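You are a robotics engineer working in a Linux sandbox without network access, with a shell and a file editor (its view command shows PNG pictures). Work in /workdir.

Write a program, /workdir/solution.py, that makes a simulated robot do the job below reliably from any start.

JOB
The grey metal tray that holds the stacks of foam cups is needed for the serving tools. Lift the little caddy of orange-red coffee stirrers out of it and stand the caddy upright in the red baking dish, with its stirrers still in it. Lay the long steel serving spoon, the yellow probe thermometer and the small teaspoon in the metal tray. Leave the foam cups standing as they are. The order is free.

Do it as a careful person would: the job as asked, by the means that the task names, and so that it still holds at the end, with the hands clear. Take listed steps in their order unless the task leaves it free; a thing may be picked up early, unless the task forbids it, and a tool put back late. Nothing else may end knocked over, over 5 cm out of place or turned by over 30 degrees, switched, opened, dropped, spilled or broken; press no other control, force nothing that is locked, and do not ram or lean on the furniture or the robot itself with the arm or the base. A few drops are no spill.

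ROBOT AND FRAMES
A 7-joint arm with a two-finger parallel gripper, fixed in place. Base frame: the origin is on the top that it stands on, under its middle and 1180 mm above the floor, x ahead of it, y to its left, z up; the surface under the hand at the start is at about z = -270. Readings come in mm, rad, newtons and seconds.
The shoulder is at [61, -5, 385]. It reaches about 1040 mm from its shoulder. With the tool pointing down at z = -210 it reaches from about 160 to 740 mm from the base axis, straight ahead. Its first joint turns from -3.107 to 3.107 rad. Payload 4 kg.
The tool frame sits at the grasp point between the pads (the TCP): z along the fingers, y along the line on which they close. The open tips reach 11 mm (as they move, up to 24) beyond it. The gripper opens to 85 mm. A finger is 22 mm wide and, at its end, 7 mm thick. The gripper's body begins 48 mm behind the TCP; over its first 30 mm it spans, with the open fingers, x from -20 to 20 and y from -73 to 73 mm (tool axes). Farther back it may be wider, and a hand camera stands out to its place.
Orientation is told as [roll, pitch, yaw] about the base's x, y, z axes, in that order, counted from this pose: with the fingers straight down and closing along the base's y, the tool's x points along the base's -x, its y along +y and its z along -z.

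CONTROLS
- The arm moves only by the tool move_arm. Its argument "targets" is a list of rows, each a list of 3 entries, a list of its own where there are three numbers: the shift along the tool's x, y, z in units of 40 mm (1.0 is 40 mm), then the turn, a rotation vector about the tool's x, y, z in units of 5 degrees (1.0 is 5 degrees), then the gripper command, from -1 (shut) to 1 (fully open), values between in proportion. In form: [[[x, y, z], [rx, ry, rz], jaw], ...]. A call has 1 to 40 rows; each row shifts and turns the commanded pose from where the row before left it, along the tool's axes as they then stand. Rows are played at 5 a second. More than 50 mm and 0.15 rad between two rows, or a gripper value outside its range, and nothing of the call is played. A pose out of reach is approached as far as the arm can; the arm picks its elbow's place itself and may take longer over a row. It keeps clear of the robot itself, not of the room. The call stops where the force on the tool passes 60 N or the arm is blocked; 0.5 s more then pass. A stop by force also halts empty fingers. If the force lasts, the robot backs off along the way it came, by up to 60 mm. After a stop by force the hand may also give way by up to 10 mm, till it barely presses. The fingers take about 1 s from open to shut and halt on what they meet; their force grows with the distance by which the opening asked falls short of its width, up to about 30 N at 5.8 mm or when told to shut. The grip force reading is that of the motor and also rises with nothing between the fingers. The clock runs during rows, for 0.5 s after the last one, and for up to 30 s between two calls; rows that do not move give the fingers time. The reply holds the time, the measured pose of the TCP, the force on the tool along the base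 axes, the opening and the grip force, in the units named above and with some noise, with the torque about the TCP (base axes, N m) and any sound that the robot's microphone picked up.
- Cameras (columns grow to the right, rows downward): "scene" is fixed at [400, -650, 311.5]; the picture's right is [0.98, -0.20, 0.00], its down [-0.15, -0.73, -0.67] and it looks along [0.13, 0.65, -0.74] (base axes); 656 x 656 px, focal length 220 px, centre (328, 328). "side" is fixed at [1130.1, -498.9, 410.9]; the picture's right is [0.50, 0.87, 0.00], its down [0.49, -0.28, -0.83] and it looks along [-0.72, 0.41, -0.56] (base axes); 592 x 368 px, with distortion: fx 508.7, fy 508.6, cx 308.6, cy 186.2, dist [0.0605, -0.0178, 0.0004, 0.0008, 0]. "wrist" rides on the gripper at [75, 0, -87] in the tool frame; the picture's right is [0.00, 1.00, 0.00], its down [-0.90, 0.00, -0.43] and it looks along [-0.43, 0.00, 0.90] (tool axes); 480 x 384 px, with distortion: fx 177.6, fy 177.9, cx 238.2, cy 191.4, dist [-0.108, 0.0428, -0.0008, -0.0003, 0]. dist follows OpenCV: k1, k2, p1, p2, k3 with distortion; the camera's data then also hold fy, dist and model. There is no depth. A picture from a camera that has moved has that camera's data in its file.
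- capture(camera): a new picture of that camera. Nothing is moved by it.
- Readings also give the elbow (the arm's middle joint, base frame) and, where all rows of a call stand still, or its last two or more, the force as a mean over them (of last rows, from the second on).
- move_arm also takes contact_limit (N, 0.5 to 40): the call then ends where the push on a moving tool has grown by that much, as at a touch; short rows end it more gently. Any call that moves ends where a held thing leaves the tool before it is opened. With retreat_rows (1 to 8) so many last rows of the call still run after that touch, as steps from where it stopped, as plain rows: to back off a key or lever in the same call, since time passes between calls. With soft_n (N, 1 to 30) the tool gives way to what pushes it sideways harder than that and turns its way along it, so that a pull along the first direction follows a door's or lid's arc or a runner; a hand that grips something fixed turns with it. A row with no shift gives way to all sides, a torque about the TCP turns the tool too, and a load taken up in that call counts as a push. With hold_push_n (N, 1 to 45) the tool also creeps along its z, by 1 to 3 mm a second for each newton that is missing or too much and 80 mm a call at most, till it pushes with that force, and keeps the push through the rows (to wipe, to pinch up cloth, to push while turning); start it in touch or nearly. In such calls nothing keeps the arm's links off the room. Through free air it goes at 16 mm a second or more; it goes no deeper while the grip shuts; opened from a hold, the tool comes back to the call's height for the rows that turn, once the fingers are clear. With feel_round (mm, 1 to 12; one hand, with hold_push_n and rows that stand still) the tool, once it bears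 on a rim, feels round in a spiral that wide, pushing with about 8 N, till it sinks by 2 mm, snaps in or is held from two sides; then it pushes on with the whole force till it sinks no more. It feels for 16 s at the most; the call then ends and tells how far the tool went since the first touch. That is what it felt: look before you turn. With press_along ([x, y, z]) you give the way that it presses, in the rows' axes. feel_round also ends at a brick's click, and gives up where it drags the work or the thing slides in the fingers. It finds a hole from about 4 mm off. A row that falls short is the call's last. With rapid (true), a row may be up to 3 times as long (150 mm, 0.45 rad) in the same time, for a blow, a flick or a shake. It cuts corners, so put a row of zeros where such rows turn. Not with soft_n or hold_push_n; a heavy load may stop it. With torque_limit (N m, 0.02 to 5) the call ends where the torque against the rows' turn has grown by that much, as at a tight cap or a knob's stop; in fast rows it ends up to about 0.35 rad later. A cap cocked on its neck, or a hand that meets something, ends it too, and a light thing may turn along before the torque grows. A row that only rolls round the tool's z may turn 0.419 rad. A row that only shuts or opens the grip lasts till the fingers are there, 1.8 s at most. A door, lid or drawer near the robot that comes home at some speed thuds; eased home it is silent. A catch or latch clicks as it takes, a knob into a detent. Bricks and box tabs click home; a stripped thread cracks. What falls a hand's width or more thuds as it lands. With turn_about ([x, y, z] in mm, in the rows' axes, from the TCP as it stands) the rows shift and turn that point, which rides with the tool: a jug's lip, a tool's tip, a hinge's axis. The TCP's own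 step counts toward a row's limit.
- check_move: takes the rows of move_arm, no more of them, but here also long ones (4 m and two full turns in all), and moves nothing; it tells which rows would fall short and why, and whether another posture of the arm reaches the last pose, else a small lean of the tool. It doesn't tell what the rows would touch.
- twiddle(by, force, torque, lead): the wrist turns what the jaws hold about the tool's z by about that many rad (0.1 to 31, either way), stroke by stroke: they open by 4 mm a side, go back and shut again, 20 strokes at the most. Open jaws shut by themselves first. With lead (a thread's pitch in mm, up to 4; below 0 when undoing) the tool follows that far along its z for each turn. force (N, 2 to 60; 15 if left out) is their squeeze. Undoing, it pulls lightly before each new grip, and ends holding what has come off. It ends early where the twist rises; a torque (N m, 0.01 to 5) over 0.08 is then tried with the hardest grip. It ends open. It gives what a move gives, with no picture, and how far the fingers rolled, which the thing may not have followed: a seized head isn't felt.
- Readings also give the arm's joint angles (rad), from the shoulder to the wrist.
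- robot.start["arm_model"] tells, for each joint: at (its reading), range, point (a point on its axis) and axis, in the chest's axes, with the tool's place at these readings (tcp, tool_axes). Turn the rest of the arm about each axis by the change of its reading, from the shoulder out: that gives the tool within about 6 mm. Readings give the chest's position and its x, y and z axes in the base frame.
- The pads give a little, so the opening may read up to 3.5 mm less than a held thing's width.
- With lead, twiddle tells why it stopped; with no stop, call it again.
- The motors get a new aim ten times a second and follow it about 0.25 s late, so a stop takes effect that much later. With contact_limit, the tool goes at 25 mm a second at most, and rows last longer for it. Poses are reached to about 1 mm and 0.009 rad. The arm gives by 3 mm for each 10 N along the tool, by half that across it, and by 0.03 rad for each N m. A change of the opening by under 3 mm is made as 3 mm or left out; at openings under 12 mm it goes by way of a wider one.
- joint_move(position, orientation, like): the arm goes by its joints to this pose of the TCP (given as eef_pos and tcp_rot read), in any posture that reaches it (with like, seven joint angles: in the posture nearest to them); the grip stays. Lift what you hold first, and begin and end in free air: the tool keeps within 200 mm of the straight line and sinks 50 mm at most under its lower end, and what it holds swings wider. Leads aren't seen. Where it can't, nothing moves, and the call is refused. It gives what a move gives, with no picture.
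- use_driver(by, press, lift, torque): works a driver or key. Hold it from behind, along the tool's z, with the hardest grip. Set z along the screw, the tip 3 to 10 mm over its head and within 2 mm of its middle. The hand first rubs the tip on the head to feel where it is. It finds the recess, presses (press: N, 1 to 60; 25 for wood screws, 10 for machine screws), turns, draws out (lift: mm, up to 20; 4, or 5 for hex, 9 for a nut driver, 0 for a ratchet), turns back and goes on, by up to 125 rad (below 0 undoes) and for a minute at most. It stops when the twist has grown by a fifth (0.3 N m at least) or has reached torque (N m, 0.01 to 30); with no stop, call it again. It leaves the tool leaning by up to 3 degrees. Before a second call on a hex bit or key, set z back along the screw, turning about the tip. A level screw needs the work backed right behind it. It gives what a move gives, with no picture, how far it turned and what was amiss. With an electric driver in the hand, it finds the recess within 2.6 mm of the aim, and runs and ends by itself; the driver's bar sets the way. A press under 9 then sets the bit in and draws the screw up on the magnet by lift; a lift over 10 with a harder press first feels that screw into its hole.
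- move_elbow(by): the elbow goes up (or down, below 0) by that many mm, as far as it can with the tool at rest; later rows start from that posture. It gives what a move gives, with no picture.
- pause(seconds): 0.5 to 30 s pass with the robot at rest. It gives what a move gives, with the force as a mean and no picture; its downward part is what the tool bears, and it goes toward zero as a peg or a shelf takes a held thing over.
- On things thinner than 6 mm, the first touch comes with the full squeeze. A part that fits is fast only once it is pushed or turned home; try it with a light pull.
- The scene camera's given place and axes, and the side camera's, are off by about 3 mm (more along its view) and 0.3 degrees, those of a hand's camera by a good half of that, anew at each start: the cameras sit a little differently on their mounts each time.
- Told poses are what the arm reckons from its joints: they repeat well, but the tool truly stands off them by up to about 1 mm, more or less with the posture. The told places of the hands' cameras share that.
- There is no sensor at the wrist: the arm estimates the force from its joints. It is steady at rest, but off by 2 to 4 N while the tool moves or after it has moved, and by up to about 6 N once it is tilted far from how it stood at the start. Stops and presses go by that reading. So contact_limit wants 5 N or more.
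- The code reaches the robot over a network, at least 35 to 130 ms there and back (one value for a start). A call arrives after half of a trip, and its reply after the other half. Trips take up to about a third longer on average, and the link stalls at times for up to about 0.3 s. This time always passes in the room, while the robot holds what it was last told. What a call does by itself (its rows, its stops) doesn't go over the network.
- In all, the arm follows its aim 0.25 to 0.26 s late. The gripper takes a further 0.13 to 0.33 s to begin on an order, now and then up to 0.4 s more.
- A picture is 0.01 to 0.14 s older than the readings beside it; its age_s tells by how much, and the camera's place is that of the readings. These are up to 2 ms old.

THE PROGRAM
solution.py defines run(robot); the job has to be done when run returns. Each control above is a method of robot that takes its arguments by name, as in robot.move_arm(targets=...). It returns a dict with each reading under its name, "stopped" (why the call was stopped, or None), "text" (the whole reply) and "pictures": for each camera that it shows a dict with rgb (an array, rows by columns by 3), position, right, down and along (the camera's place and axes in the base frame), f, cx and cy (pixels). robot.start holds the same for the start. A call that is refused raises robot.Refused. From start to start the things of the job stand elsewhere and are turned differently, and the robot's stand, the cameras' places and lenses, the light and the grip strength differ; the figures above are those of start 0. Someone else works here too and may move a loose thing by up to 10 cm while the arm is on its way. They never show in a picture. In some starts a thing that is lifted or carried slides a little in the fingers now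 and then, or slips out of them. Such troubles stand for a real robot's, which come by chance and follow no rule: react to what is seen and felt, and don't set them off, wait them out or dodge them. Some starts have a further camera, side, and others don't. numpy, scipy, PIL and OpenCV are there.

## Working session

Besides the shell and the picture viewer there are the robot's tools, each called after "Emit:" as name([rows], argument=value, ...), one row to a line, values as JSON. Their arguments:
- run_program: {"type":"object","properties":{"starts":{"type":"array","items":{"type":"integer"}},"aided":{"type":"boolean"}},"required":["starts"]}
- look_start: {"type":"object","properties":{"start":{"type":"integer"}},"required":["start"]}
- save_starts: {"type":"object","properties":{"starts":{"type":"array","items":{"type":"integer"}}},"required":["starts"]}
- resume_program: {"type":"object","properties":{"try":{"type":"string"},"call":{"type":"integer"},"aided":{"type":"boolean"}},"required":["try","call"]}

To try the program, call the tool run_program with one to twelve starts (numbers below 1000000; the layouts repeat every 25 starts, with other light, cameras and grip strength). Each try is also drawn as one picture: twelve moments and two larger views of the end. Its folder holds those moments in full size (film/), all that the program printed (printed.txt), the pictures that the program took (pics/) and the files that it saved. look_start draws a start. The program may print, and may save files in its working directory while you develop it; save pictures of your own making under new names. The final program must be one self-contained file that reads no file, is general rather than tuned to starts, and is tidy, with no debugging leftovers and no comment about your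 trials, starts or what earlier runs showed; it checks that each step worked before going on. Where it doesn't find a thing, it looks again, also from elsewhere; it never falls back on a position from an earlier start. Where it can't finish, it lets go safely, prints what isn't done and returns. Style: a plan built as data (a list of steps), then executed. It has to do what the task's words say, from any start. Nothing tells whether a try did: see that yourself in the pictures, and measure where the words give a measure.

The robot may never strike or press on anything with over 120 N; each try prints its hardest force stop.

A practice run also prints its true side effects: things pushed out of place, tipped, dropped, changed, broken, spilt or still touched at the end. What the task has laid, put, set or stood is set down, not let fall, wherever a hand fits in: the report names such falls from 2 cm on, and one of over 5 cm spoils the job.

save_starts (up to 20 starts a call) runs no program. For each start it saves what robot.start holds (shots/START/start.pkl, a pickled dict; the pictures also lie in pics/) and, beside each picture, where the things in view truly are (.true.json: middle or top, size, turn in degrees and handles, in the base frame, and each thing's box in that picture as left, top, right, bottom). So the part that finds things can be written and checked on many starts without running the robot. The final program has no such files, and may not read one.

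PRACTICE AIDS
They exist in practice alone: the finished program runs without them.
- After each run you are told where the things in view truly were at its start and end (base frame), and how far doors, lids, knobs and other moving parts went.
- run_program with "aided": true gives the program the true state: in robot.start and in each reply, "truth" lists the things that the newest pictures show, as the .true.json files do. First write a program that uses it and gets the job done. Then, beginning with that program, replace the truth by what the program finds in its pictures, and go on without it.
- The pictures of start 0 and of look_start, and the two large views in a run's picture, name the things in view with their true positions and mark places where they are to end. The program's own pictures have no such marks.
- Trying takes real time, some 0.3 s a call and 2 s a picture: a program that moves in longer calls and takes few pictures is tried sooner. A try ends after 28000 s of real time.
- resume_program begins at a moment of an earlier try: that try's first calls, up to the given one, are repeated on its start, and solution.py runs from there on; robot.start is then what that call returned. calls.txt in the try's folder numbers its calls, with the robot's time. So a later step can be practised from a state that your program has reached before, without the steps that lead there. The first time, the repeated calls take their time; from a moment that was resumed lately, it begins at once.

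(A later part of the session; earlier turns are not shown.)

Emit:
run_program(starts=[104,121,126,129,135,146,138,139], aided=true)

```text
start 104: the program ran to its end; ended at 260 s after 140 calls; force stops 0; side effects: none; picture: runs/013_start104/film.png
truly, at the start (base frame, mm): stirrer caddy middle [831.0, 40.0, 27.0], turned 90.0 degrees; dish top [497.0, -43.0, 5.0], turned -104.0 degrees; serving spoon middle [174.0, 242.0, 11.0], turned 63.0 degrees; galvanised cup tray top [870.0, -28.0, 3.0], turned 90.0 degrees; probe thermometer middle [824.0, 326.0, 10.0], turned 7.0 degrees; teaspoon middle [706.0, 182.0, 7.0], turned 155.0 degrees; baking dish middle [497.0, -43.0, 29.0], turned -104.0 degrees; coffee stirrer middle [840.0, 64.0, 42.0], turned 90.0 degrees; coffee stirrer middle [840.0, 52.0, 42.0], turned 90.0 degrees; coffee stirrer middle [840.0, 40.0, 42.0], turned 90.0 degrees; coffee stirrer middle [840.0, 28.0, 42.0], turned 90.0 degrees; coffee stirrer middle [840.0, 16.0, 42.0], turned 90.0 degrees; galvanised cup tray middle [870.0, -28.0, 25.0], turned 90.0 degrees
truly, at the end (base frame, mm): stirrer caddy middle [501.0, -41.0, 28.0], turned 78.0 degrees; dish top [497.0, -43.0, 5.0], turned -104.0 degrees; serving spoon middle [808.0, -21.0, 15.0], turned 141.0 degrees; galvanised cup tray top [870.0, -28.0, 3.0], turned 90.0 degrees; probe thermometer middle [854.0, 14.0, 14.0], turned -41.0 degrees; teaspoon middle [769.0, -93.0, 11.0], turned 179.0 degrees; coffee stirrer middle [512.0, -31.0, 43.0], turned 78.0 degrees; coffee stirrer middle [510.0, -42.0, 43.0], turned 78.0 degrees; coffee stirrer middle [515.0, -19.0, 43.0], turned 78.0 degrees; coffee stirrer middle [507.0, -54.0, 43.0], turned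 78.0 degrees; coffee stirrer middle [505.0, -66.0, 43.0], turned 78.0 degrees; baking dish middle [497.0, -43.0, 29.0], turned -104.0 degrees
truly, parts that move: tea towel drawer slides from 0 (shut) to 400 (open) mm: 0 at the start, 0 to 0 on the way, 0 at the end; serving spoon drawer slides from 0 (shut) to 400 (open) mm: 0 at the start, 0 to 0 on the way, 0 at the end; probe thermometer on button slides from 0 (shut) to 4 (open) mm: -0 at the start, -0 to -0 on the way, -0 at the end; spoon drawer slides from 0 (shut) to 400 (open) mm: 0 at the start, 0 to 0 on the way, 0 at the end
[140] The job is done.
bad 0 calls 140 sim 260 cpu 60

start 121: the program ran to its end; ended at 385 s after 206 calls; force stops 0; side effects: teaspoon was let fall 4 cm into its place; picture: runs/013_start121/film.png
truly, at the start (base frame, mm): stirrer caddy middle [560.0, 616.0, 27.0], turned 135.0 degrees; dish top [123.0, 451.0, 5.0], turned 22.0 degrees; serving spoon middle [309.0, 121.0, 11.0], turned 61.0 degrees; galvanised cup tray top [635.0, 595.0, 3.0], turned 135.0 degrees; probe thermometer middle [237.0, 652.0, 10.0], turned -39.0 degrees; teaspoon middle [458.0, 704.0, 7.0], turned -164.0 degrees; probe thermometer on button middle [307.0, 596.0, 28.0], slid to -0.0 (shut 0.0, open 4.0); baking dish middle [123.0, 451.0, 29.0], turned 22.0 degrees; coffee stirrer middle [549.0, 639.0, 42.0], turned 135.0 degrees; coffee stirrer middle [557.0, 631.0, 42.0], turned 135.0 degrees; coffee stirrer middle [566.0, 622.0, 42.0], turned 135.0 degrees; coffee stirrer middle [574.0, 614.0, 42.0], turned 135.0 degrees; coffee stirrer middle [583.0, 605.0, 42.0], turned 135.0 degrees
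truly, at the end (base frame, mm): stirrer caddy middle [120.0, 449.0, 28.0], turned 172.0 degrees; dish top [123.0, 451.0, 5.0], turned 22.0 degrees; serving spoon middle [628.0, 578.0, 15.0], turned -178.0 degrees; galvanised cup tray top [635.0, 595.0, 3.0], turned 135.0 degrees; probe thermometer middle [638.0, 487.0, 14.0], turned -147.0 degrees; teaspoon middle [474.0, 640.0, 7.0], turned -141.0 degrees; coffee stirrer middle [145.0, 454.0, 43.0], turned 172.0 degrees; coffee stirrer middle [133.0, 456.0, 43.0], turned 172.0 degrees; coffee stirrer middle [121.0, 458.0, 43.0], turned 172.0 degrees; coffee stirrer middle [109.0, 459.0, 43.0], turned 172.0 degrees; coffee stirrer middle [97.0, 461.0, 43.0], turned 172.0 degrees; baking dish middle [123.0, 451.0, 29.0], turned 22.0 degrees
truly, parts that move: probe thermometer on button slides from 0 (shut) to 4 (open) mm: -0 at the start, -0 to -0 on the way, -0 at the end; tea towel drawer slides from 0 (shut) to 400 (open) mm: 0 at the start, 0 to 0 on the way, 0 at the end; spoon drawer slides from 0 (shut) to 400 (open) mm: 0 at the start, 0 to 0 on the way, 0 at the end
[61] serving spoon: the serving spoon is no longer where it was
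[81] serving spoon: the held thing left the tool; the commanded pose is now the measured one
[204] The job is done.
bad 19 calls 204 sim 385 cpu 105

start 126: the program ran to its end; ended at 271 s after 146 calls; force stops 0; side effects: none; picture: runs/013_start126/film.png
truly, at the start (base frame, mm): stirrer caddy middle [803.0, 3.0, 27.0], turned 91.0 degrees; dish top [492.0, 179.0, 5.0], turned -86.0 degrees; serving spoon middle [291.0, -78.0, 11.0], turned -116.0 degrees; probe thermometer middle [827.0, 293.0, 10.0], turned 114.0 degrees; teaspoon middle [684.0, 269.0, 7.0], turned -80.0 degrees; baking dish middle [492.0, 179.0, 29.0], turned -86.0 degrees
truly, at the end (base frame, mm): stirrer caddy middle [494.0, 183.0, 28.0], turned 93.0 degrees; dish top [492.0, 179.0, 5.0], turned -86.0 degrees; serving spoon middle [794.0, -87.0, 15.0], turned -17.0 degrees; galvanised cup tray top [843.0, -64.0, 3.0], turned 91.0 degrees; probe thermometer middle [793.0, 0.0, 14.0], turned 1.0 degrees; teaspoon middle [785.0, -41.0, 11.0], turned -12.0 degrees; coffee stirrer middle [502.0, 184.0, 43.0], turned 93.0 degrees; coffee stirrer middle [503.0, 172.0, 43.0], turned 93.0 degrees; coffee stirrer middle [502.0, 196.0, 43.0], turned 93.0 degrees; coffee stirrer middle [504.0, 160.0, 43.0], turned 93.0 degrees; coffee stirrer middle [501.0, 208.0, 43.0], turned 93.0 degrees; baking dish middle [492.0, 179.0, 29.0], turned -86.0 degrees
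truly, parts that move: probe thermometer on button slides from 0 (shut) to 4 (open) mm: -0 at the start, -0 to -0 on the way, -0 at the end; tea towel drawer slides from 0 (shut) to 400 (open) mm: 0 at the start, 0 to 0 on the way, 0 at the end; spoon drawer slides from 0 (shut) to 400 (open) mm: 0 at the start, 0 to 0 on the way, 0 at the end
[146] The job is done.
bad 0 calls 146 sim 271 cpu 65

start 129: the program ran to its end; ended at 248 s after 140 calls; force stops 0; side effects: none; picture: runs/013_start129/film.png
truly, at the start (base frame, mm): stirrer caddy middle [831.0, 40.0, 27.0], turned 90.0 degrees; dish top [497.0, -43.0, 5.0], turned -104.0 degrees; serving spoon middle [174.0, 242.0, 11.0], turned 63.0 degrees; galvanised cup tray top [870.0, -28.0, 3.0], turned 90.0 degrees; probe thermometer middle [824.0, 325.0, 10.0], turned 7.0 degrees; teaspoon middle [706.0, 182.0, 7.0], turned 155.0 degrees; dotted succulent pot middle [801.0, -330.0, 370.0], turned 103.0 degrees; baking dish middle [497.0, -43.0, 29.0], turned -104.0 degrees; wooden succulent box middle [17.0, -329.0, 359.0], turned 90.0 degrees
truly, at the end (base frame, mm): stirrer caddy middle [499.0, -41.0, 28.0], turned 76.0 degrees; dish top [497.0, -43.0, 5.0], turned -104.0 degrees; serving spoon middle [806.0, -24.0, 15.0], turned 140.0 degrees; galvanised cup tray top [870.0, -28.0, 3.0], turned 90.0 degrees; probe thermometer middle [853.0, 10.0, 14.0], turned -41.0 degrees; teaspoon middle [769.0, -95.0, 11.0], turned 167.0 degrees; coffee stirrer middle [507.0, -43.0, 43.0], turned 76.0 degrees; coffee stirrer middle [510.0, -31.0, 43.0], turned 76.0 degrees; coffee stirrer middle [504.0, -54.0, 43.0], turned 76.0 degrees; coffee stirrer middle [513.0, -19.0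, 43.0], turned 76.0 degrees; coffee stirrer middle [501.0, -66.0, 43.0], turned 76.0 degrees; baking dish middle [497.0, -43.0, 29.0], turned -104.0 degrees
truly, parts that move: tea towel drawer slides from 0 (shut) to 400 (open) mm: 0 at the start, 0 to 0 on the way, 0 at the end; serving spoon drawer slides from 0 (shut) to 400 (open) mm: 0 at the start, 0 to 0 on the way, 0 at the end; probe thermometer on button slides from 0 (shut) to 4 (open) mm: -0 at the start, -0 to -0 on the way, -0 at the end; spoon drawer slides from 0 (shut) to 400 (open) mm: 0 at the start, 0 to 0 on the way, 0 at the end
[140] The job is done.
bad 0 calls 140 sim 248 cpu 58

start 135: the program ran to its end; ended at 285 s after 157 calls; force stops 0; side effects: none; picture: runs/013_start135/film.png
truly, at the start (base frame, mm): stirrer caddy middle [560.0, 616.0, 27.0], turned 135.0 degrees; dish top [307.0, 256.0, 5.0], turned 104.0 degrees; serving spoon middle [-26.0, 334.0, 11.0], turned 23.0 degrees; galvanised cup tray top [635.0, 595.0, 3.0], turned 135.0 degrees; probe thermometer middle [422.0, 826.0, 10.0], turned -5.0 degrees; teaspoon middle [201.0, 635.0, 7.0], turned 159.0 degrees; baking dish middle [307.0, 256.0, 29.0], turned 104.0 degrees; tea towel drawer middle [167.0, 416.0, -168.0], slid to 0.0 (shut 0.0, open 400.0)
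truly, at the end (base frame, mm): stirrer caddy middle [308.0, 254.0, 28.0], turned 104.0 degrees; dish top [307.0, 256.0, 5.0], turned 104.0 degrees; serving spoon middle [600.0, 564.0, 15.0], turned -117.0 degrees; galvanised cup tray top [635.0, 595.0, 3.0], turned 135.0 degrees; probe thermometer middle [540.0, 597.0, 14.0], turned 48.0 degrees; teaspoon middle [670.0, 542.0, 11.0], turned 42.0 degrees; coffee stirrer middle [320.0, 245.0, 43.0], turned 104.0 degrees; coffee stirrer middle [317.0, 256.0, 43.0], turned 104.0 degrees; coffee stirrer middle [322.0, 233.0, 43.0], turned 104.0 degrees; coffee stirrer middle [314.0, 268.0, 43.0], turned 104.0 degrees; coffee stirrer middle [311.0, 280.0, 43.0], turned 104.0 degrees; baking dish middle [307.0, 256.0, 29.0], turned 104.0 degrees
truly, parts that move: tea towel drawer slides from 0 (shut) to 400 (open) mm: 0 at the start, 0 to 0 on the way, 0 at the end; serving spoon drawer slides from 0 (shut) to 400 (open) mm: 0 at the start, 0 to 0 on the way, 0 at the end; probe thermometer on button slides from 0 (shut) to 4 (open) mm: -0 at the start, -0 to -0 on the way, -0 at the end; spoon drawer slides from 0 (shut) to 400 (open) mm: 0 at the start, 0 to 0 on the way, 0 at the end
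[157] The job is done.
bad 0 calls 157 sim 285 cpu 62

start 146: the program ran to its end; ended at 464 s after 258 calls; force stops 0; side effects: none; picture: runs/013_start146/film.png
truly, at the start (base frame, mm): stirrer caddy middle [560.0, 616.0, 27.0], turned 135.0 degrees; dish top [123.0, 451.0, 5.0], turned 22.0 degrees; serving spoon middle [309.0, 121.0, 11.0], turned 61.0 degrees; galvanised cup tray top [635.0, 595.0, 3.0], turned 135.0 degrees; probe thermometer middle [237.0, 652.0, 10.0], turned -38.0 degrees; teaspoon middle [458.0, 704.0, 7.0], turned -163.0 degrees; baking dish middle [123.0, 451.0, 29.0], turned 22.0 degrees; probe thermometer on button middle [307.0, 596.0, 28.0], slid to -0.0 (shut 0.0, open 4.0)
truly, at the end (base frame, mm): stirrer caddy middle [122.0, 448.0, 28.0], turned -172.0 degrees; dish top [123.0, 451.0, 5.0], turned 22.0 degrees; serving spoon middle [588.0, 552.0, 15.0], turned -175.0 degrees; galvanised cup tray top [635.0, 595.0, 3.0], turned 135.0 degrees; probe thermometer middle [638.0, 484.0, 14.0], turned -147.0 degrees; teaspoon middle [574.0, 646.0, 11.0], turned -132.0 degrees; coffee stirrer middle [132.0, 458.0, 43.0], turned -172.0 degrees; coffee stirrer middle [120.0, 457.0, 43.0], turned -172.0 degrees; coffee stirrer middle [144.0, 460.0, 43.0], turned -172.0 degrees; coffee stirrer middle [108.0, 455.0, 43.0], turned -172.0 degrees; coffee stirrer middle [97.0, 454.0, 43.0], turned -172.0 degrees; baking dish middle [123.0, 451.0, 29.0], turned 22.0 degrees
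truly, parts that move: probe thermometer on button slides from 0 (shut) to 4 (open) mm: -0 at the start, -0 to -0 on the way, -0 at the end; tea towel drawer slides from 0 (shut) to 400 (open) mm: 0 at the start, 0 to 0 on the way, 0 at the end; spoon drawer slides from 0 (shut) to 400 (open) mm: 0 at the start, 0 to 0 on the way, 0 at the end
[64] serving spoon: the serving spoon is no longer where it was
[81] serving spoon: the serving spoon is no longer where it was
[111] serving spoon: the fingers do not hold the serving spoon
[217] teaspoon: stopped in row 7: the held thing left the tool; the commanded pose is now the measured one
[251] The job is done.
bad 18 calls 251 sim 464 cpu 121

start 138: the program ran to its end; ended at 325 s after 185 calls; force stops 0; side effects: none; picture: runs/013_start138/film.png
truly, at the start (base frame, mm): stirrer caddy middle [250.0, -462.0, -243.0], turned -178.0 degrees; dish top [520.0, 1.0, -265.0], turned -4.0 degrees; serving spoon middle [304.0, 172.0, -259.0], turned -15.0 degrees; galvanised cup tray top [316.0, -421.0, -267.0], turned -178.0 degrees; probe thermometer middle [687.0, -415.0, -260.0], turned -113.0 degrees; teaspoon middle [686.0, -209.0, -263.0], turned 114.0 degrees; foam cup middle [394.0, -273.0, 42.0], turned -178.0 degrees; foam cup middle [394.0, -273.0, 25.0], turned -178.0 degrees; foam cup middle [394.0, -273.0, 9.0], turned -178.0 degrees; foam cup middle [394.0, -273.0, -8.0], turned -178.0 degrees; foam cup middle [394.0, -273.0, -24.0], turned -178.0 degrees; foam cup middle [394.0, -273.0, -41.0], turned -178.0 degrees; foam cup middle [394.0, -273.0, -57.0], turned -178.0 degrees; foam cup middle [394.0, -273.0, -73.0], turned -178.0 degrees; foam cup middle [310.0,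 -286.0, -24.0], turned -178.0 degrees; foam cup middle [394.0, -273.0, -90.0], turned -178.0 degrees
truly, at the end (base frame, mm): stirrer caddy middle [519.0, 3.0, -242.0], turned -155.0 degrees; dish top [520.0, 1.0, -265.0], turned -4.0 degrees; serving spoon middle [314.0, -466.0, -255.0], turned -69.0 degrees; galvanised cup tray top [316.0, -421.0, -267.0], turned -178.0 degrees; probe thermometer middle [261.0, -485.0, -256.0], turned -83.0 degrees; teaspoon middle [395.0, -474.0, -259.0], turned 98.0 degrees; foam cup middle [394.0, -273.0, 42.0], turned -178.0 degrees; foam cup middle [394.0, -273.0, 25.0], turned -178.0 degrees; foam cup middle [394.0, -273.0, 9.0], turned -178.0 degrees; foam cup middle [394.0, -273.0, -8.0], turned -178.0 degrees; foam cup middle [394.0, -273.0, -24.0], turned -178.0 degrees; foam cup middle [394.0, -273.0, -41.0], turned -178.0 degrees; foam cup middle [394.0, -273.0, -57.0], turned -178.0 degrees; coffee stirrer middle [504.0, 5.0, -227.0], turned -155.0 degrees; coffee stirrer middle [515.0, 10.0, -227.0], turned -155.0 degrees; coffee stirrer middle [493.0, 0.0, -227.0], turned -155.0 degrees
truly, parts that move: probe thermometer on button slides from 0 (shut) to 4 (open) mm: -0 at the start, -0 to -0 on the way, -0 at the end; tea towel drawer slides from 0 (shut) to 400 (open) mm: 0 at the start, 0 to 0 on the way, 0 at the end; spoon drawer slides from 0 (shut) to 400 (open) mm: 0 at the start, 0 to 0 on the way, 0 at the end
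[185] The job is done.
bad 0 calls 185 sim 325 cpu 82

start 139: the program ran to its end; ended at 339 s after 192 calls; force stops 0; side effects: none; picture: runs/013_start139/film.png
truly, at the start (base frame, mm): stirrer caddy middle [317.0, -501.0, -243.0], turned -178.0 degrees; dish top [399.0, 18.0, -265.0], turned 9.0 degrees; serving spoon middle [301.0, 323.0, -259.0], turned -108.0 degrees; galvanised cup tray top [384.0, -460.0, -267.0], turned -178.0 degrees; probe thermometer middle [622.0, -242.0, -260.0], turned 92.0 degrees; teaspoon middle [695.0, -271.0, -263.0], turned 73.0 degrees; dotted succulent pot middle [20.0, -251.0, 100.0], turned 13.0 degrees; foam cup middle [379.0, -325.0, -24.0], turned -178.0 degrees; foam cup middle [294.0, -328.0, -106.0], turned -178.0 degrees; foam cup middle [379.0, -325.0, -40.0], turned -178.0 degrees; foam cup middle [379.0, -325.0, -57.0], turned -178.0 degrees; foam cup middle [294.0, -328.0, -122.0], turned -178.0 degrees; foam cup middle [379.0, -325.0, -73.0], turned -178.0 degrees; foam cup middle [293.0, -328.0, -139.0], turned -178.0 degrees; foam cup middle [379.0, -325.0, -90.0], turned -178.0 degrees; foam cup middle [463.0, -312.0, 42.0], turned -178.0 degrees
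truly, at the end (base frame, mm): stirrer caddy middle [401.0, 19.0, -242.0], turned -170.0 degrees; dish top [399.0, 18.0, -265.0], turned 9.0 degrees; serving spoon middle [455.0, -510.0, -255.0], turned 104.0 degrees; galvanised cup tray top [384.0, -460.0, -267.0], turned -178.0 degrees; probe thermometer middle [328.0, -523.0, -256.0], turned 92.0 degrees; teaspoon middle [400.0, -552.0, -259.0], turned 94.0 degrees; coffee stirrer middle [376.0, 23.0, -227.0], turned -170.0 degrees; coffee stirrer middle [388.0, 25.0, -227.0], turned -170.0 degrees; coffee stirrer middle [399.0, 27.0, -227.0], turned -170.0 degrees; coffee stirrer middle [411.0, 29.0, -227.0], turned -170.0 degrees; coffee stirrer middle [423.0, 31.0, -227.0], turned -170.0 degrees; foam cup middle [463.0, -312.0, 42.0], turned -178.0 degrees; foam cup middle [463.0, -312.0, 25.0], turned -178.0 degrees; foam cup middle [463.0, -312.0, 9.0], turned -178.0 degrees; foam cup middle [463.0, -312.0, -8.0], turned -178.0 degrees; baking dish middle [399.0, 18.0, -241.0], turned 9.0 degrees
truly, parts that move: probe thermometer on button slides from 0 (shut) to 4 (open) mm: -0 at the start, -0 to -0 on the way, -0 at the end; tea towel drawer slides from 0 (shut) to 400 (open) mm: 0 at the start, 0 to 0 on the way, 0 at the end; spoon drawer slides from 0 (shut) to 400 (open) mm: 0 at the start, 0 to 0 on the way, 0 at the end
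[121] probe thermometer: the probe thermometer is no longer where it was
[192] The job is done.
bad 0 calls 192 sim 339 cpu 89
```

```bash
cd /workdir; ls; ls dev; wc -l dev/*.py; cat runs/013_start121/printed.txt; grep -nE "BAD|search|update|PRINT|MOVED" runs/013_start121/log.txt | head -100
```

```text
dev
dev_bak1
pics
runs
shots
solution.py
start0
summ.py
a_geom.py
b_things.py
base.py
build.sh
c_vision.py
cam.py
d_plan.py
data.py
e1.py
e2.py
e_robot.py
ev.py
explore1.py
explore2.py
explore3.py
f_job.py
harness.py
mk.sh
mont.py
objview.py
p0.py
prep.py
q.py
sol.py
st.py
t1.py
t10.py
t11.py
t12.py
t2.py
t3.py
t4.py
t5.py
t6.py
t7.py
t8.py
t9.py
v1.py
v2.py
v3.py
v4.py
v5.py
v6.py
viz.py
x1.py
   144 dev/a_geom.py
   156 dev/b_things.py
    27 dev/base.py
   421 dev/c_vision.py
    35 dev/cam.py
   287 dev/d_plan.py
    21 dev/data.py
    42 dev/e1.py
    21 dev/e2.py
   103 dev/e_robot.py
    23 dev/ev.py
    46 dev/explore1.py
    71 dev/explore2.py
    41 dev/explore3.py
   284 dev/f_job.py
    97 dev/harness.py
    12 dev/mont.py
    22 dev/objview.py
    59 dev/p0.py
     8 dev/prep.py
    12 dev/q.py
  1395 dev/sol.py
    10 dev/st.py
    22 dev/t1.py
    17 dev/t10.py
    19 dev/t11.py
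    12 dev/t12.py
    12 dev/t2.py
    14 dev/t3.py
    17 dev/t4.py
    10 dev/t5.py
     8 dev/t6.py
    13 dev/t7.py
     7 dev/t8.py
    27 dev/t9.py
    15 dev/v1.py
    18 dev/v2.py
    14 dev/v3.py
    17 dev/v4.py
    14 dev/v5.py
    15 dev/v6.py
    17 dev/viz.py
    43 dev/x1.py
  3668 total
[61] serving spoon: the serving spoon is no longer where it was
[81] serving spoon: the held thing left the tool; the commanded pose is now the measured one
[204] The job is done.
bad 19 calls 204 sim 385 cpu 105
19:[19 28s] search metal tray 8 r 0.32 score 0.32 err (4.8 -3.0 0.0) tz (3.0, 0) 2.4s 
20:[19 28s] search stirrer caddy 7 r 0.24 score 0.24 err (3.4 -1.6 -1.0) tz (27.0, 0) 2.6s 
21:[19 28s] search probe thermometer 7 r 0.33 score 0.33 err (-4.6 0.9 0.5) tz (10.0, 0) 3.8s 
22:[19 28s] search wooden spoon 7 r 0.46 score 0.46 err None tz None 4.5s 
23:[19 28s] search serving spoon 7 r 0.19 score 0.19 err (628.0 110.1 135.9) tz (11.0, 0) 6.7s BAD
24:[19 28s] search teaspoon 7 r 0.14 score 0.14 err (-310.8 -392.9 -156.6) tz (7.0, 0) 7.1s BAD
28:[23 61s] update stirrer caddy 1 r 0.45 score 0.45 err (1.7 0.1 -0.6) tz (27.0, 0) 0.5s 
47:[42 95s] update stirrer caddy 1 r 0.44 score 0.44 err (2.1 -0.6 0.1) tz (28.0, 0) 0.5s 
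53:[49 103s] update serving spoon 1 r 0.27 score 0.27 err (627.0 109.0 135.5) tz (11.0, 0) 1.3s BAD
56:[52 110s] update serving spoon 2 r 0.27 score 0.27 err (628.4 109.3 135.9) tz (11.0, 0) 1.8s BAD
59:[55 117s] update serving spoon 2 r 0.26 score 0.26 err (629.7 108.3 134.8) tz (11.0, 0) 1.9s BAD
62:[58 124s] update serving spoon 2 r 0.28 score 0.28 err (627.3 108.9 135.9) tz (11.0, 0) 1.8s BAD
65:[61 131s] still_there serving spoon 1 r 0.00 score 0.07 err (627.3 108.9 135.9) tz (11.0, 0) 0.1s  MOVED
66:[61 131s] PRINT serving spoon: the serving spoon is no longer where it was
70:[65 136s] update serving spoon 1 r 0.29 score 0.29 err (597.5 140.5 135.4) tz (11.0, 0) 1.3s BAD
72:[67 140s] update serving spoon 2 r 0.28 score 0.28 err (629.0 108.5 136.0) tz (11.0, 0) 1.7s BAD
75:[70 147s] update serving spoon 2 r 0.28 score 0.28 err (629.6 109.5 136.3) tz (11.0, 0) 1.8s BAD
89:[81 170s] PRINT serving spoon: the held thing left the tool; the commanded pose is now the measured one
95:[87 179s] update serving spoon 1 r 0.16 score 0.16 err (583.6 87.4 137.6) tz (11.0, 0) 1.4s BAD
97:[89 183s] update serving spoon 2 r 0.10 score 0.10 err (583.6 87.4 137.6) tz (11.0, 0) 1.7s BAD
103:[97 194s] search probe thermometer 3 r 0.43 score 0.43 err (-2.9 2.2 0.7) tz (10.0, 0) 2.4s 
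104:[97 194s] search serving spoon 3 r 0.15 score 0.15 err (6.6 6.2 -1.9) tz (11.0, 0) 4.4s 
105:[97 194s] search teaspoon 3 r 0.18 score 0.18 err (-1.1 -3.9 -6.0) tz (7.0, 5) 4.6s 
109:[101 212s] update serving spoon 1 r 0.43 score 0.43 err (6.7 -2.4 0.8) tz (11.0, 0) 1.2s 
140:[131 266s] update serving spoon 1 r 0.54 score 0.54 err (5.2 -2.6 -0.2) tz (15.0, 3) 1.3s 
146:[138 275s] update probe thermometer 1 r 0.62 score 0.62 err (-3.9 -0.8 1.0) tz (10.0, 0) 0.8s 
170:[161 317s] update probe thermometer 1 r 0.60 score 0.60 err (-1.6 -1.4 0.2) tz (14.0, 0) 0.7s 
174:[166 322s] update teaspoon 1 r 0.18 score 0.18 err (-1.1 -3.9 -6.0) tz (7.0, 5) 1.2s BAD
177:[169 328s] update teaspoon 2 r 0.19 score 0.19 err (-1.1 -3.9 -6.0) tz (7.0, 5) 1.6s BAD
180:[172 333s] update teaspoon 2 r 0.20 score 0.20 err (-1.1 -3.9 -6.0) tz (7.0, 5) 1.5s BAD
184:[176 341s] update teaspoon 2 r 0.20 score 0.20 err (-1.1 -3.9 -6.0) tz (7.0, 5) 1.7s BAD
192:[186 355s] search teaspoon 3 r 0.21 score 0.21 err (-74.1 128.9 -33.5) tz (7.0, 5) 4.5s BAD
198:[192 367s] update teaspoon 1 r 0.31 score 0.31 err (-129.6 175.6 -33.5) tz (7.0, 5) 1.2s BAD
200:[194 370s] update teaspoon 2 r 0.31 score 0.31 err (-133.2 178.5 140.1) tz (7.0, 5) 1.6s BAD
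202:[196 374s] update teaspoon 2 r 0.34 score 0.34 err (-124.6 171.8 140.1) tz (7.0, 5) 1.4s BAD
210:[204 385s] PRINT The job is done.
```

```bash
cd /workdir/dev; cat f_job.py
```

```text
# ---------------------------------------------------------------- the job

class Job:
    ATTEMPTS, REPEATS = 12, 5                 # for each thing, and with one and the same trouble
    SURVEY_HEIGHT, LOOK_HEIGHT = 510., 280.   # of the hand's camera over the counter
    SWEEPS = ((30, 0, SURVEY_HEIGHT), (170, 115, 400.), (-110, 60, 400.))   # across, along and over the counter

    def __init__(self, robot):
        self.arm, self.scene = Arm(robot), Scene()
        self.hold = None        # how the hand holds a thing, while it does
        self.source = None      # the pose at which it took that thing
        self.doubted = {}       # where things were when a glance from close by last missed them

    # -- moving

    def balls(self):
        return self.hold.balls if self.hold else hand_balls(round(self.arm.asked))

    def go(self, goal):
        """Take the hand, and what it holds, to a pose by a clear way."""
        blocks = hazards(self.scene, self.hold and self.hold.thing)
        self.arm.travel(plan_route(self.scene, self.arm.pose, goal, self.balls(), blocks, 3 if self.hold else 0.3))

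    def rise(self, by):
        self.arm.move(self.arm.pose + 12 * UP, 4)
        self.arm.move(self.arm.pose + (by - 12) * UP, 15)

    # -- looking

    def look(self, camera="wrist"):
        return self.arm.look(camera, self.balls())

    def view_of(self, target, height, used=()):
        """A list with a picture of a spot, or without one where the hand cannot go for it."""
        pose = plan_look(self.scene, self.arm.pose, target, height, self.balls(), [view.place for view in used])
        if pose is None:
            return []
        try:
            self.go(pose)
        except NoWay:
            return []
        return [self.look()]

    def find_counter(self):
        """From high up, find the dish, and by it the counter's height and frame."""
        arm, scene = self.arm, self.scene
        views, high = [self.look("scene")], arm.pose
        high[2] = max(high[2], min(high[2] + 220, 510))
        arm.move(high, 30)
        for heading in np.linspace(high[3], bearing(high), 3):
            arm.travel([np.r_[high[:3], heading, 0, 0]])
            views.append(self.look())
        scene.find_level(views, high)
        for turn in (0, 0.5, -0.5, -1.1, 0, 1.1):
            aim = scene.places.get(DISH, high)
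            way = np.clip(bearing(aim) + turn, -2, 2)
            out = np.clip(np.hypot(*(aim[:2] - SHOULDER[:2])) - 75, 300, 500)
            arm.travel([np.r_[SHOULDER[:2] + out * unit(way), high[2], way, 0, 0]])
            views.append(self.look())
            if scene.find_level(views, high):
                scene.find_counter(views)
                arm.open_air = scene.level + 410
                return views
        raise Trouble(f"the {DISH.name} is not in sight")

    def sweep(self, across, shift, height):
        """Pictures from above, in a row along the part of the counter that the arm can reach."""
        scene = self.scene
        spots = [compose(scene.middle, (across, shift + along, 0)) for along in range(-920, 921, 230)]
        spots = [spot for spot in spots if 240 < np.hypot(*(spot[:2] - SHOULDER[:2])) < 1000
                 and abs(wrap(bearing(spot) - bearing(scene.places[DISH]))) < 1.6 and abs(bearing(spot)) < 1.9]
        if spots and np.hypot(*(spots[0] - self.arm.pose[:3])[:2]) > np.hypot(*(spots[-1] - self.arm.pose[:3])[:2]):
            spots.reverse()
        return [view for spot in spots for view in self.view_of(spot, height)]

    def survey(self):
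        """Find all things. The tray is believed at once only if the caddy is seen in it."""
        scene = self.scene
        views = self.find_counter()
        for row in self.SWEEPS:
            views += self.sweep(*row)
            scene.settle_level(views)
            scene.find_counter(views)
            scene.find_joints(views[1:])
            scene.places, scene.certain = {DISH: scene.places[DISH]}, set()
            if scene.search(TRAY, views) > TRAY.sure:
                scene.search_loose(views[1:], {})
                if CADDY in scene.places and scene.container_of(CADDY) is TRAY:
                    return
        if TRAY not in scene.certain:
            raise NotFound(f"the {TRAY.name} is not in sight")

    def inspect(self, thing):
        """Whether close looks show a thing at or near its supposed place. More looks that agree may be fainter."""
        scene, views = self.scene, []
        for higher, needed, hopeless in ((0, 1, 0), (0, 0.9, 0.4), (110, 0.8, 0.5), (-50, 0.7, 0.6), (0, 0.7, 1)):
            aim = scene.places[thing]
            views += self.view_of(aim, self.LOOK_HEIGHT + higher + 130 * (thing is TRAY), views)
            clearness = scene.update(thing, views[-2:]) / thing.sure
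            if clearness > needed and np.hypot(*(scene.places[thing] - aim)[:2]) < 35:
                scene.certain.add(thing)
                return True
            if clearness < hopeless:
                break
        scene.certain.discard(thing)
        return False

    def locate(self, thing):
        """Find a thing in fresh pictures: near where it was, or else anywhere on the counter."""
        scene = self.scene
        if thing in scene.places and self.inspect(thing):
            return
        for row in self.SWEEPS:
            views, empty = self.sweep(*row), []
            for _ in range(3):
                if thing.floor:
                    scene.search(thing, views, empty)
                else:
                    scene.search_loose(views, {thing: empty})
                if thing not in scene.places:
                    break
                empty.append(scene.places[thing])
                if self.inspect(thing):
                    return
        raise NotFound(f"the {thing.name} is not in sight")

    def look_round(self):
        """Take note of all things that now clearly lie elsewhere."""
        scene, views = self.scene, self.sweep(*self.SWEEPS[0])
        for thing, old in list(scene.places.items()):
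            place, score = scene.find(thing, views, old[:2], 130)
            if score > max(thing.sure, 1.5 * scene.fit(thing, views, old, tether=P['tether'])[1]):
                scene.places[thing] = place

    def glance(self, thing):
        """Whether a thing is still in its place, as seen from where the hand is. A full look overrules a glance."""
        place = self.scene.places[thing]
        if thing in self.doubted and thing.apart(place, self.doubted[thing]) < 10:
            return True
        if self.scene.still_there(thing, [self.look()] + ([self.look("scene")] if thing.floor else [])):
            return True
        self.doubted[thing] = place
        return False

    # -- handling

    def check_grip(self, rolled=False):
        """See that the fingers hold their thing; with rolled, it may have rolled onto a thinner side."""
        width = self.hold.grip.width
        if not (1 if rolled else 0.8 * width - 3) < self.arm.opening < 1.1 * width + 5:
            raise Trouble(f"the fingers do not hold the {self.hold.thing.name}")

    def pick_up(self, hold):
        arm, scene, thing, grip = self.arm, self.scene, hold.thing, hold.grip
        pose = hand_at(scene.places[thing], scene.foot(thing), hold.inner)
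        clear = (thing.blocks[:, 7].max() + 18 - grip.tips) * UP
        arm.set_opening(grip.opening)
        self.go(pose + clear)
        if not self.glance(thing):
            raise Trouble(f"the {thing.name} is no longer where it was")
        if thing in UTENSILS:
            touch = pose - (pose[2] - scene.foot(thing) - tip_drop(pose, grip.opening)) * UP
            if not arm.feel_down(touch - 20 * UP, touch[2] + 3) or arm.pose[2] > touch[2] + scene.doubt:
                raise Trouble(f"the fingers did not come down beside the {thing.name}")
            pose[2] += scene.touched(arm.pose[2] - touch[2])
            arm.move(pose, 4)
        elif arm.feel_down(pose, pose[2] + 3) and not arm.is_at(pose):
            raise Trouble(f"the fingers did not come down beside the {thing.name}")
        arm.set_opening(0)
        self.hold, self.source = hold, pose
        self.check_grip()
        arm.follow(pose + 40 * UP, 8)
        self.check_grip()

    def put_in(self, container, pose):
        above = (container.rim + 22 - container.floor[2]) * UP
        for _ in range(3):
            self.go(pose + above)
            self.check_grip(rolled=self.hold.thing in UTENSILS)
            if self.glance(container):
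                self.arm.feel_down(pose - 16 * UP, pose[2] + 5)
                if self.arm.pose[2] < pose[2] + 18:
                    return self.open_hand()
                self.arm.follow(pose + above, 8)
            self.locate(container)
            plan = plan_transfer(self.scene, [(0., self.hold)], container)
            if plan is None:
                break
            pose = plan[1]
        raise Trouble(f"there is no sure place for the {self.hold.thing.name} in the {container.name}")

    def open_hand(self):
        hold, self.hold = self.hold, None
        self.scene.places[hold.thing] = hold.place(self.arm.pose)
        self.arm.set_opening(hold.release)
        self.rise(hold.thing.blocks[:, 7].max() + 25 - hold.grip.tips)

    def pull_nearer(self, thing):
        hook, end, moved = plan_pull(self.scene, thing)
        self.arm.set_opening(0)
        self.go(hook + 45 * UP)
        if not self.arm.feel_down(hook, hook[2] + 3) or self.arm.is_at(hook):
            self.arm.move(end, 5, contact_limit=12)
            self.scene.places[thing] = moved
            self.arm.move(self.arm.pose + 8 * (hook - end) / np.linalg.norm(hook - end), 4)
        self.rise(50)

    def let_go(self):
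        """Leave the hand empty and off the counter; a thing that is still held goes back where it was."""
        if self.hold and self.arm.opening > 1:
            try:
                if self.arm.pose[2] > self.source[2] + 5:
                    self.go(self.source + 25 * UP)
            except Trouble as trouble:
                print(f"setting the {self.hold.thing.name} down here: {trouble}")
            self.arm.feel_down(np.r_[self.arm.pose[:2], self.source[2] - 16, self.arm.pose[3:]], self.source[2] + 5)
        if self.hold:
            self.open_hand()
        elif self.arm.pose[2] < self.scene.level + 70:
            self.rise(50)

    def is_in(self, thing, container):
        self.locate(thing)
        if self.scene.container_of(thing) is container and not self.glance(container):
            self.locate(container)
        return self.scene.container_of(thing) is container

    def carry(self, thing, container):
        scene = self.scene
        plan = plan_transfer(scene, holds_of(scene, thing, scene.places[thing]), container)
        if plan:
            self.pick_up(plan[0])
            self.put_in(container, plan[1])
        elif thing in UTENSILS and len(goals_in(scene, thing, container)[0]):
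            self.pull_nearer(thing)
        else:
            raise Trouble(f"the hand has no room to bring the {thing.name} into the {container.name}")

    def transfer(self, thing, container):
        """Bring a thing into a container, and see that it is there. A trouble that repeats calls for a look round."""
        troubles = Counter()
        for attempts_left in range(self.ATTEMPTS, -1, -1):
            try:
                if self.is_in(thing, container):
                    return
                if attempts_left:
                    self.carry(thing, container)
            except Trouble as trouble:
                print(f"{thing.name}: {trouble}")
                self.let_go()
                troubles[str(trouble)] += 1
                if isinstance(trouble, NotFound) or troubles[str(trouble)] >= self.REPEATS:
                    break
                if troubles[str(trouble)] == 2:
                    self.look_round()
        raise Trouble(f"the {thing.name} is not in the {container.name}")

    def withdraw(self):
        self.arm.set_opening(FULL_OPEN)
        self.view_of(self.scene.places[DISH], self.SURVEY_HEIGHT)


PLAN = [
    ("find the things on the counter", Job.survey, ()),
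    ("stand the stirrer caddy in the baking dish", Job.transfer, (CADDY, DISH)),
    ("lay the serving spoon in the tray", Job.transfer, (SERVING_SPOON, TRAY)),
    ("lay the thermometer in the tray", Job.transfer, (THERMOMETER, TRAY)),
    ("lay the teaspoon in the tray", Job.transfer, (TEASPOON, TRAY)),
    ("take the hand clear", Job.withdraw, ()),
]


def run(robot):
    job, undone = Job(robot), []
    for index, (what, step, arguments) in enumerate(PLAN):
        try:
            step(job, *arguments)
        except Trouble as trouble:
            undone.append(f"{what} ({trouble})")
            if step is Job.survey:
                undone += [later for later, _, _ in PLAN[index + 1:]]
                break
    print("\n".join(f"Not done: {what}" for what in undone) or "The job is done.")
```

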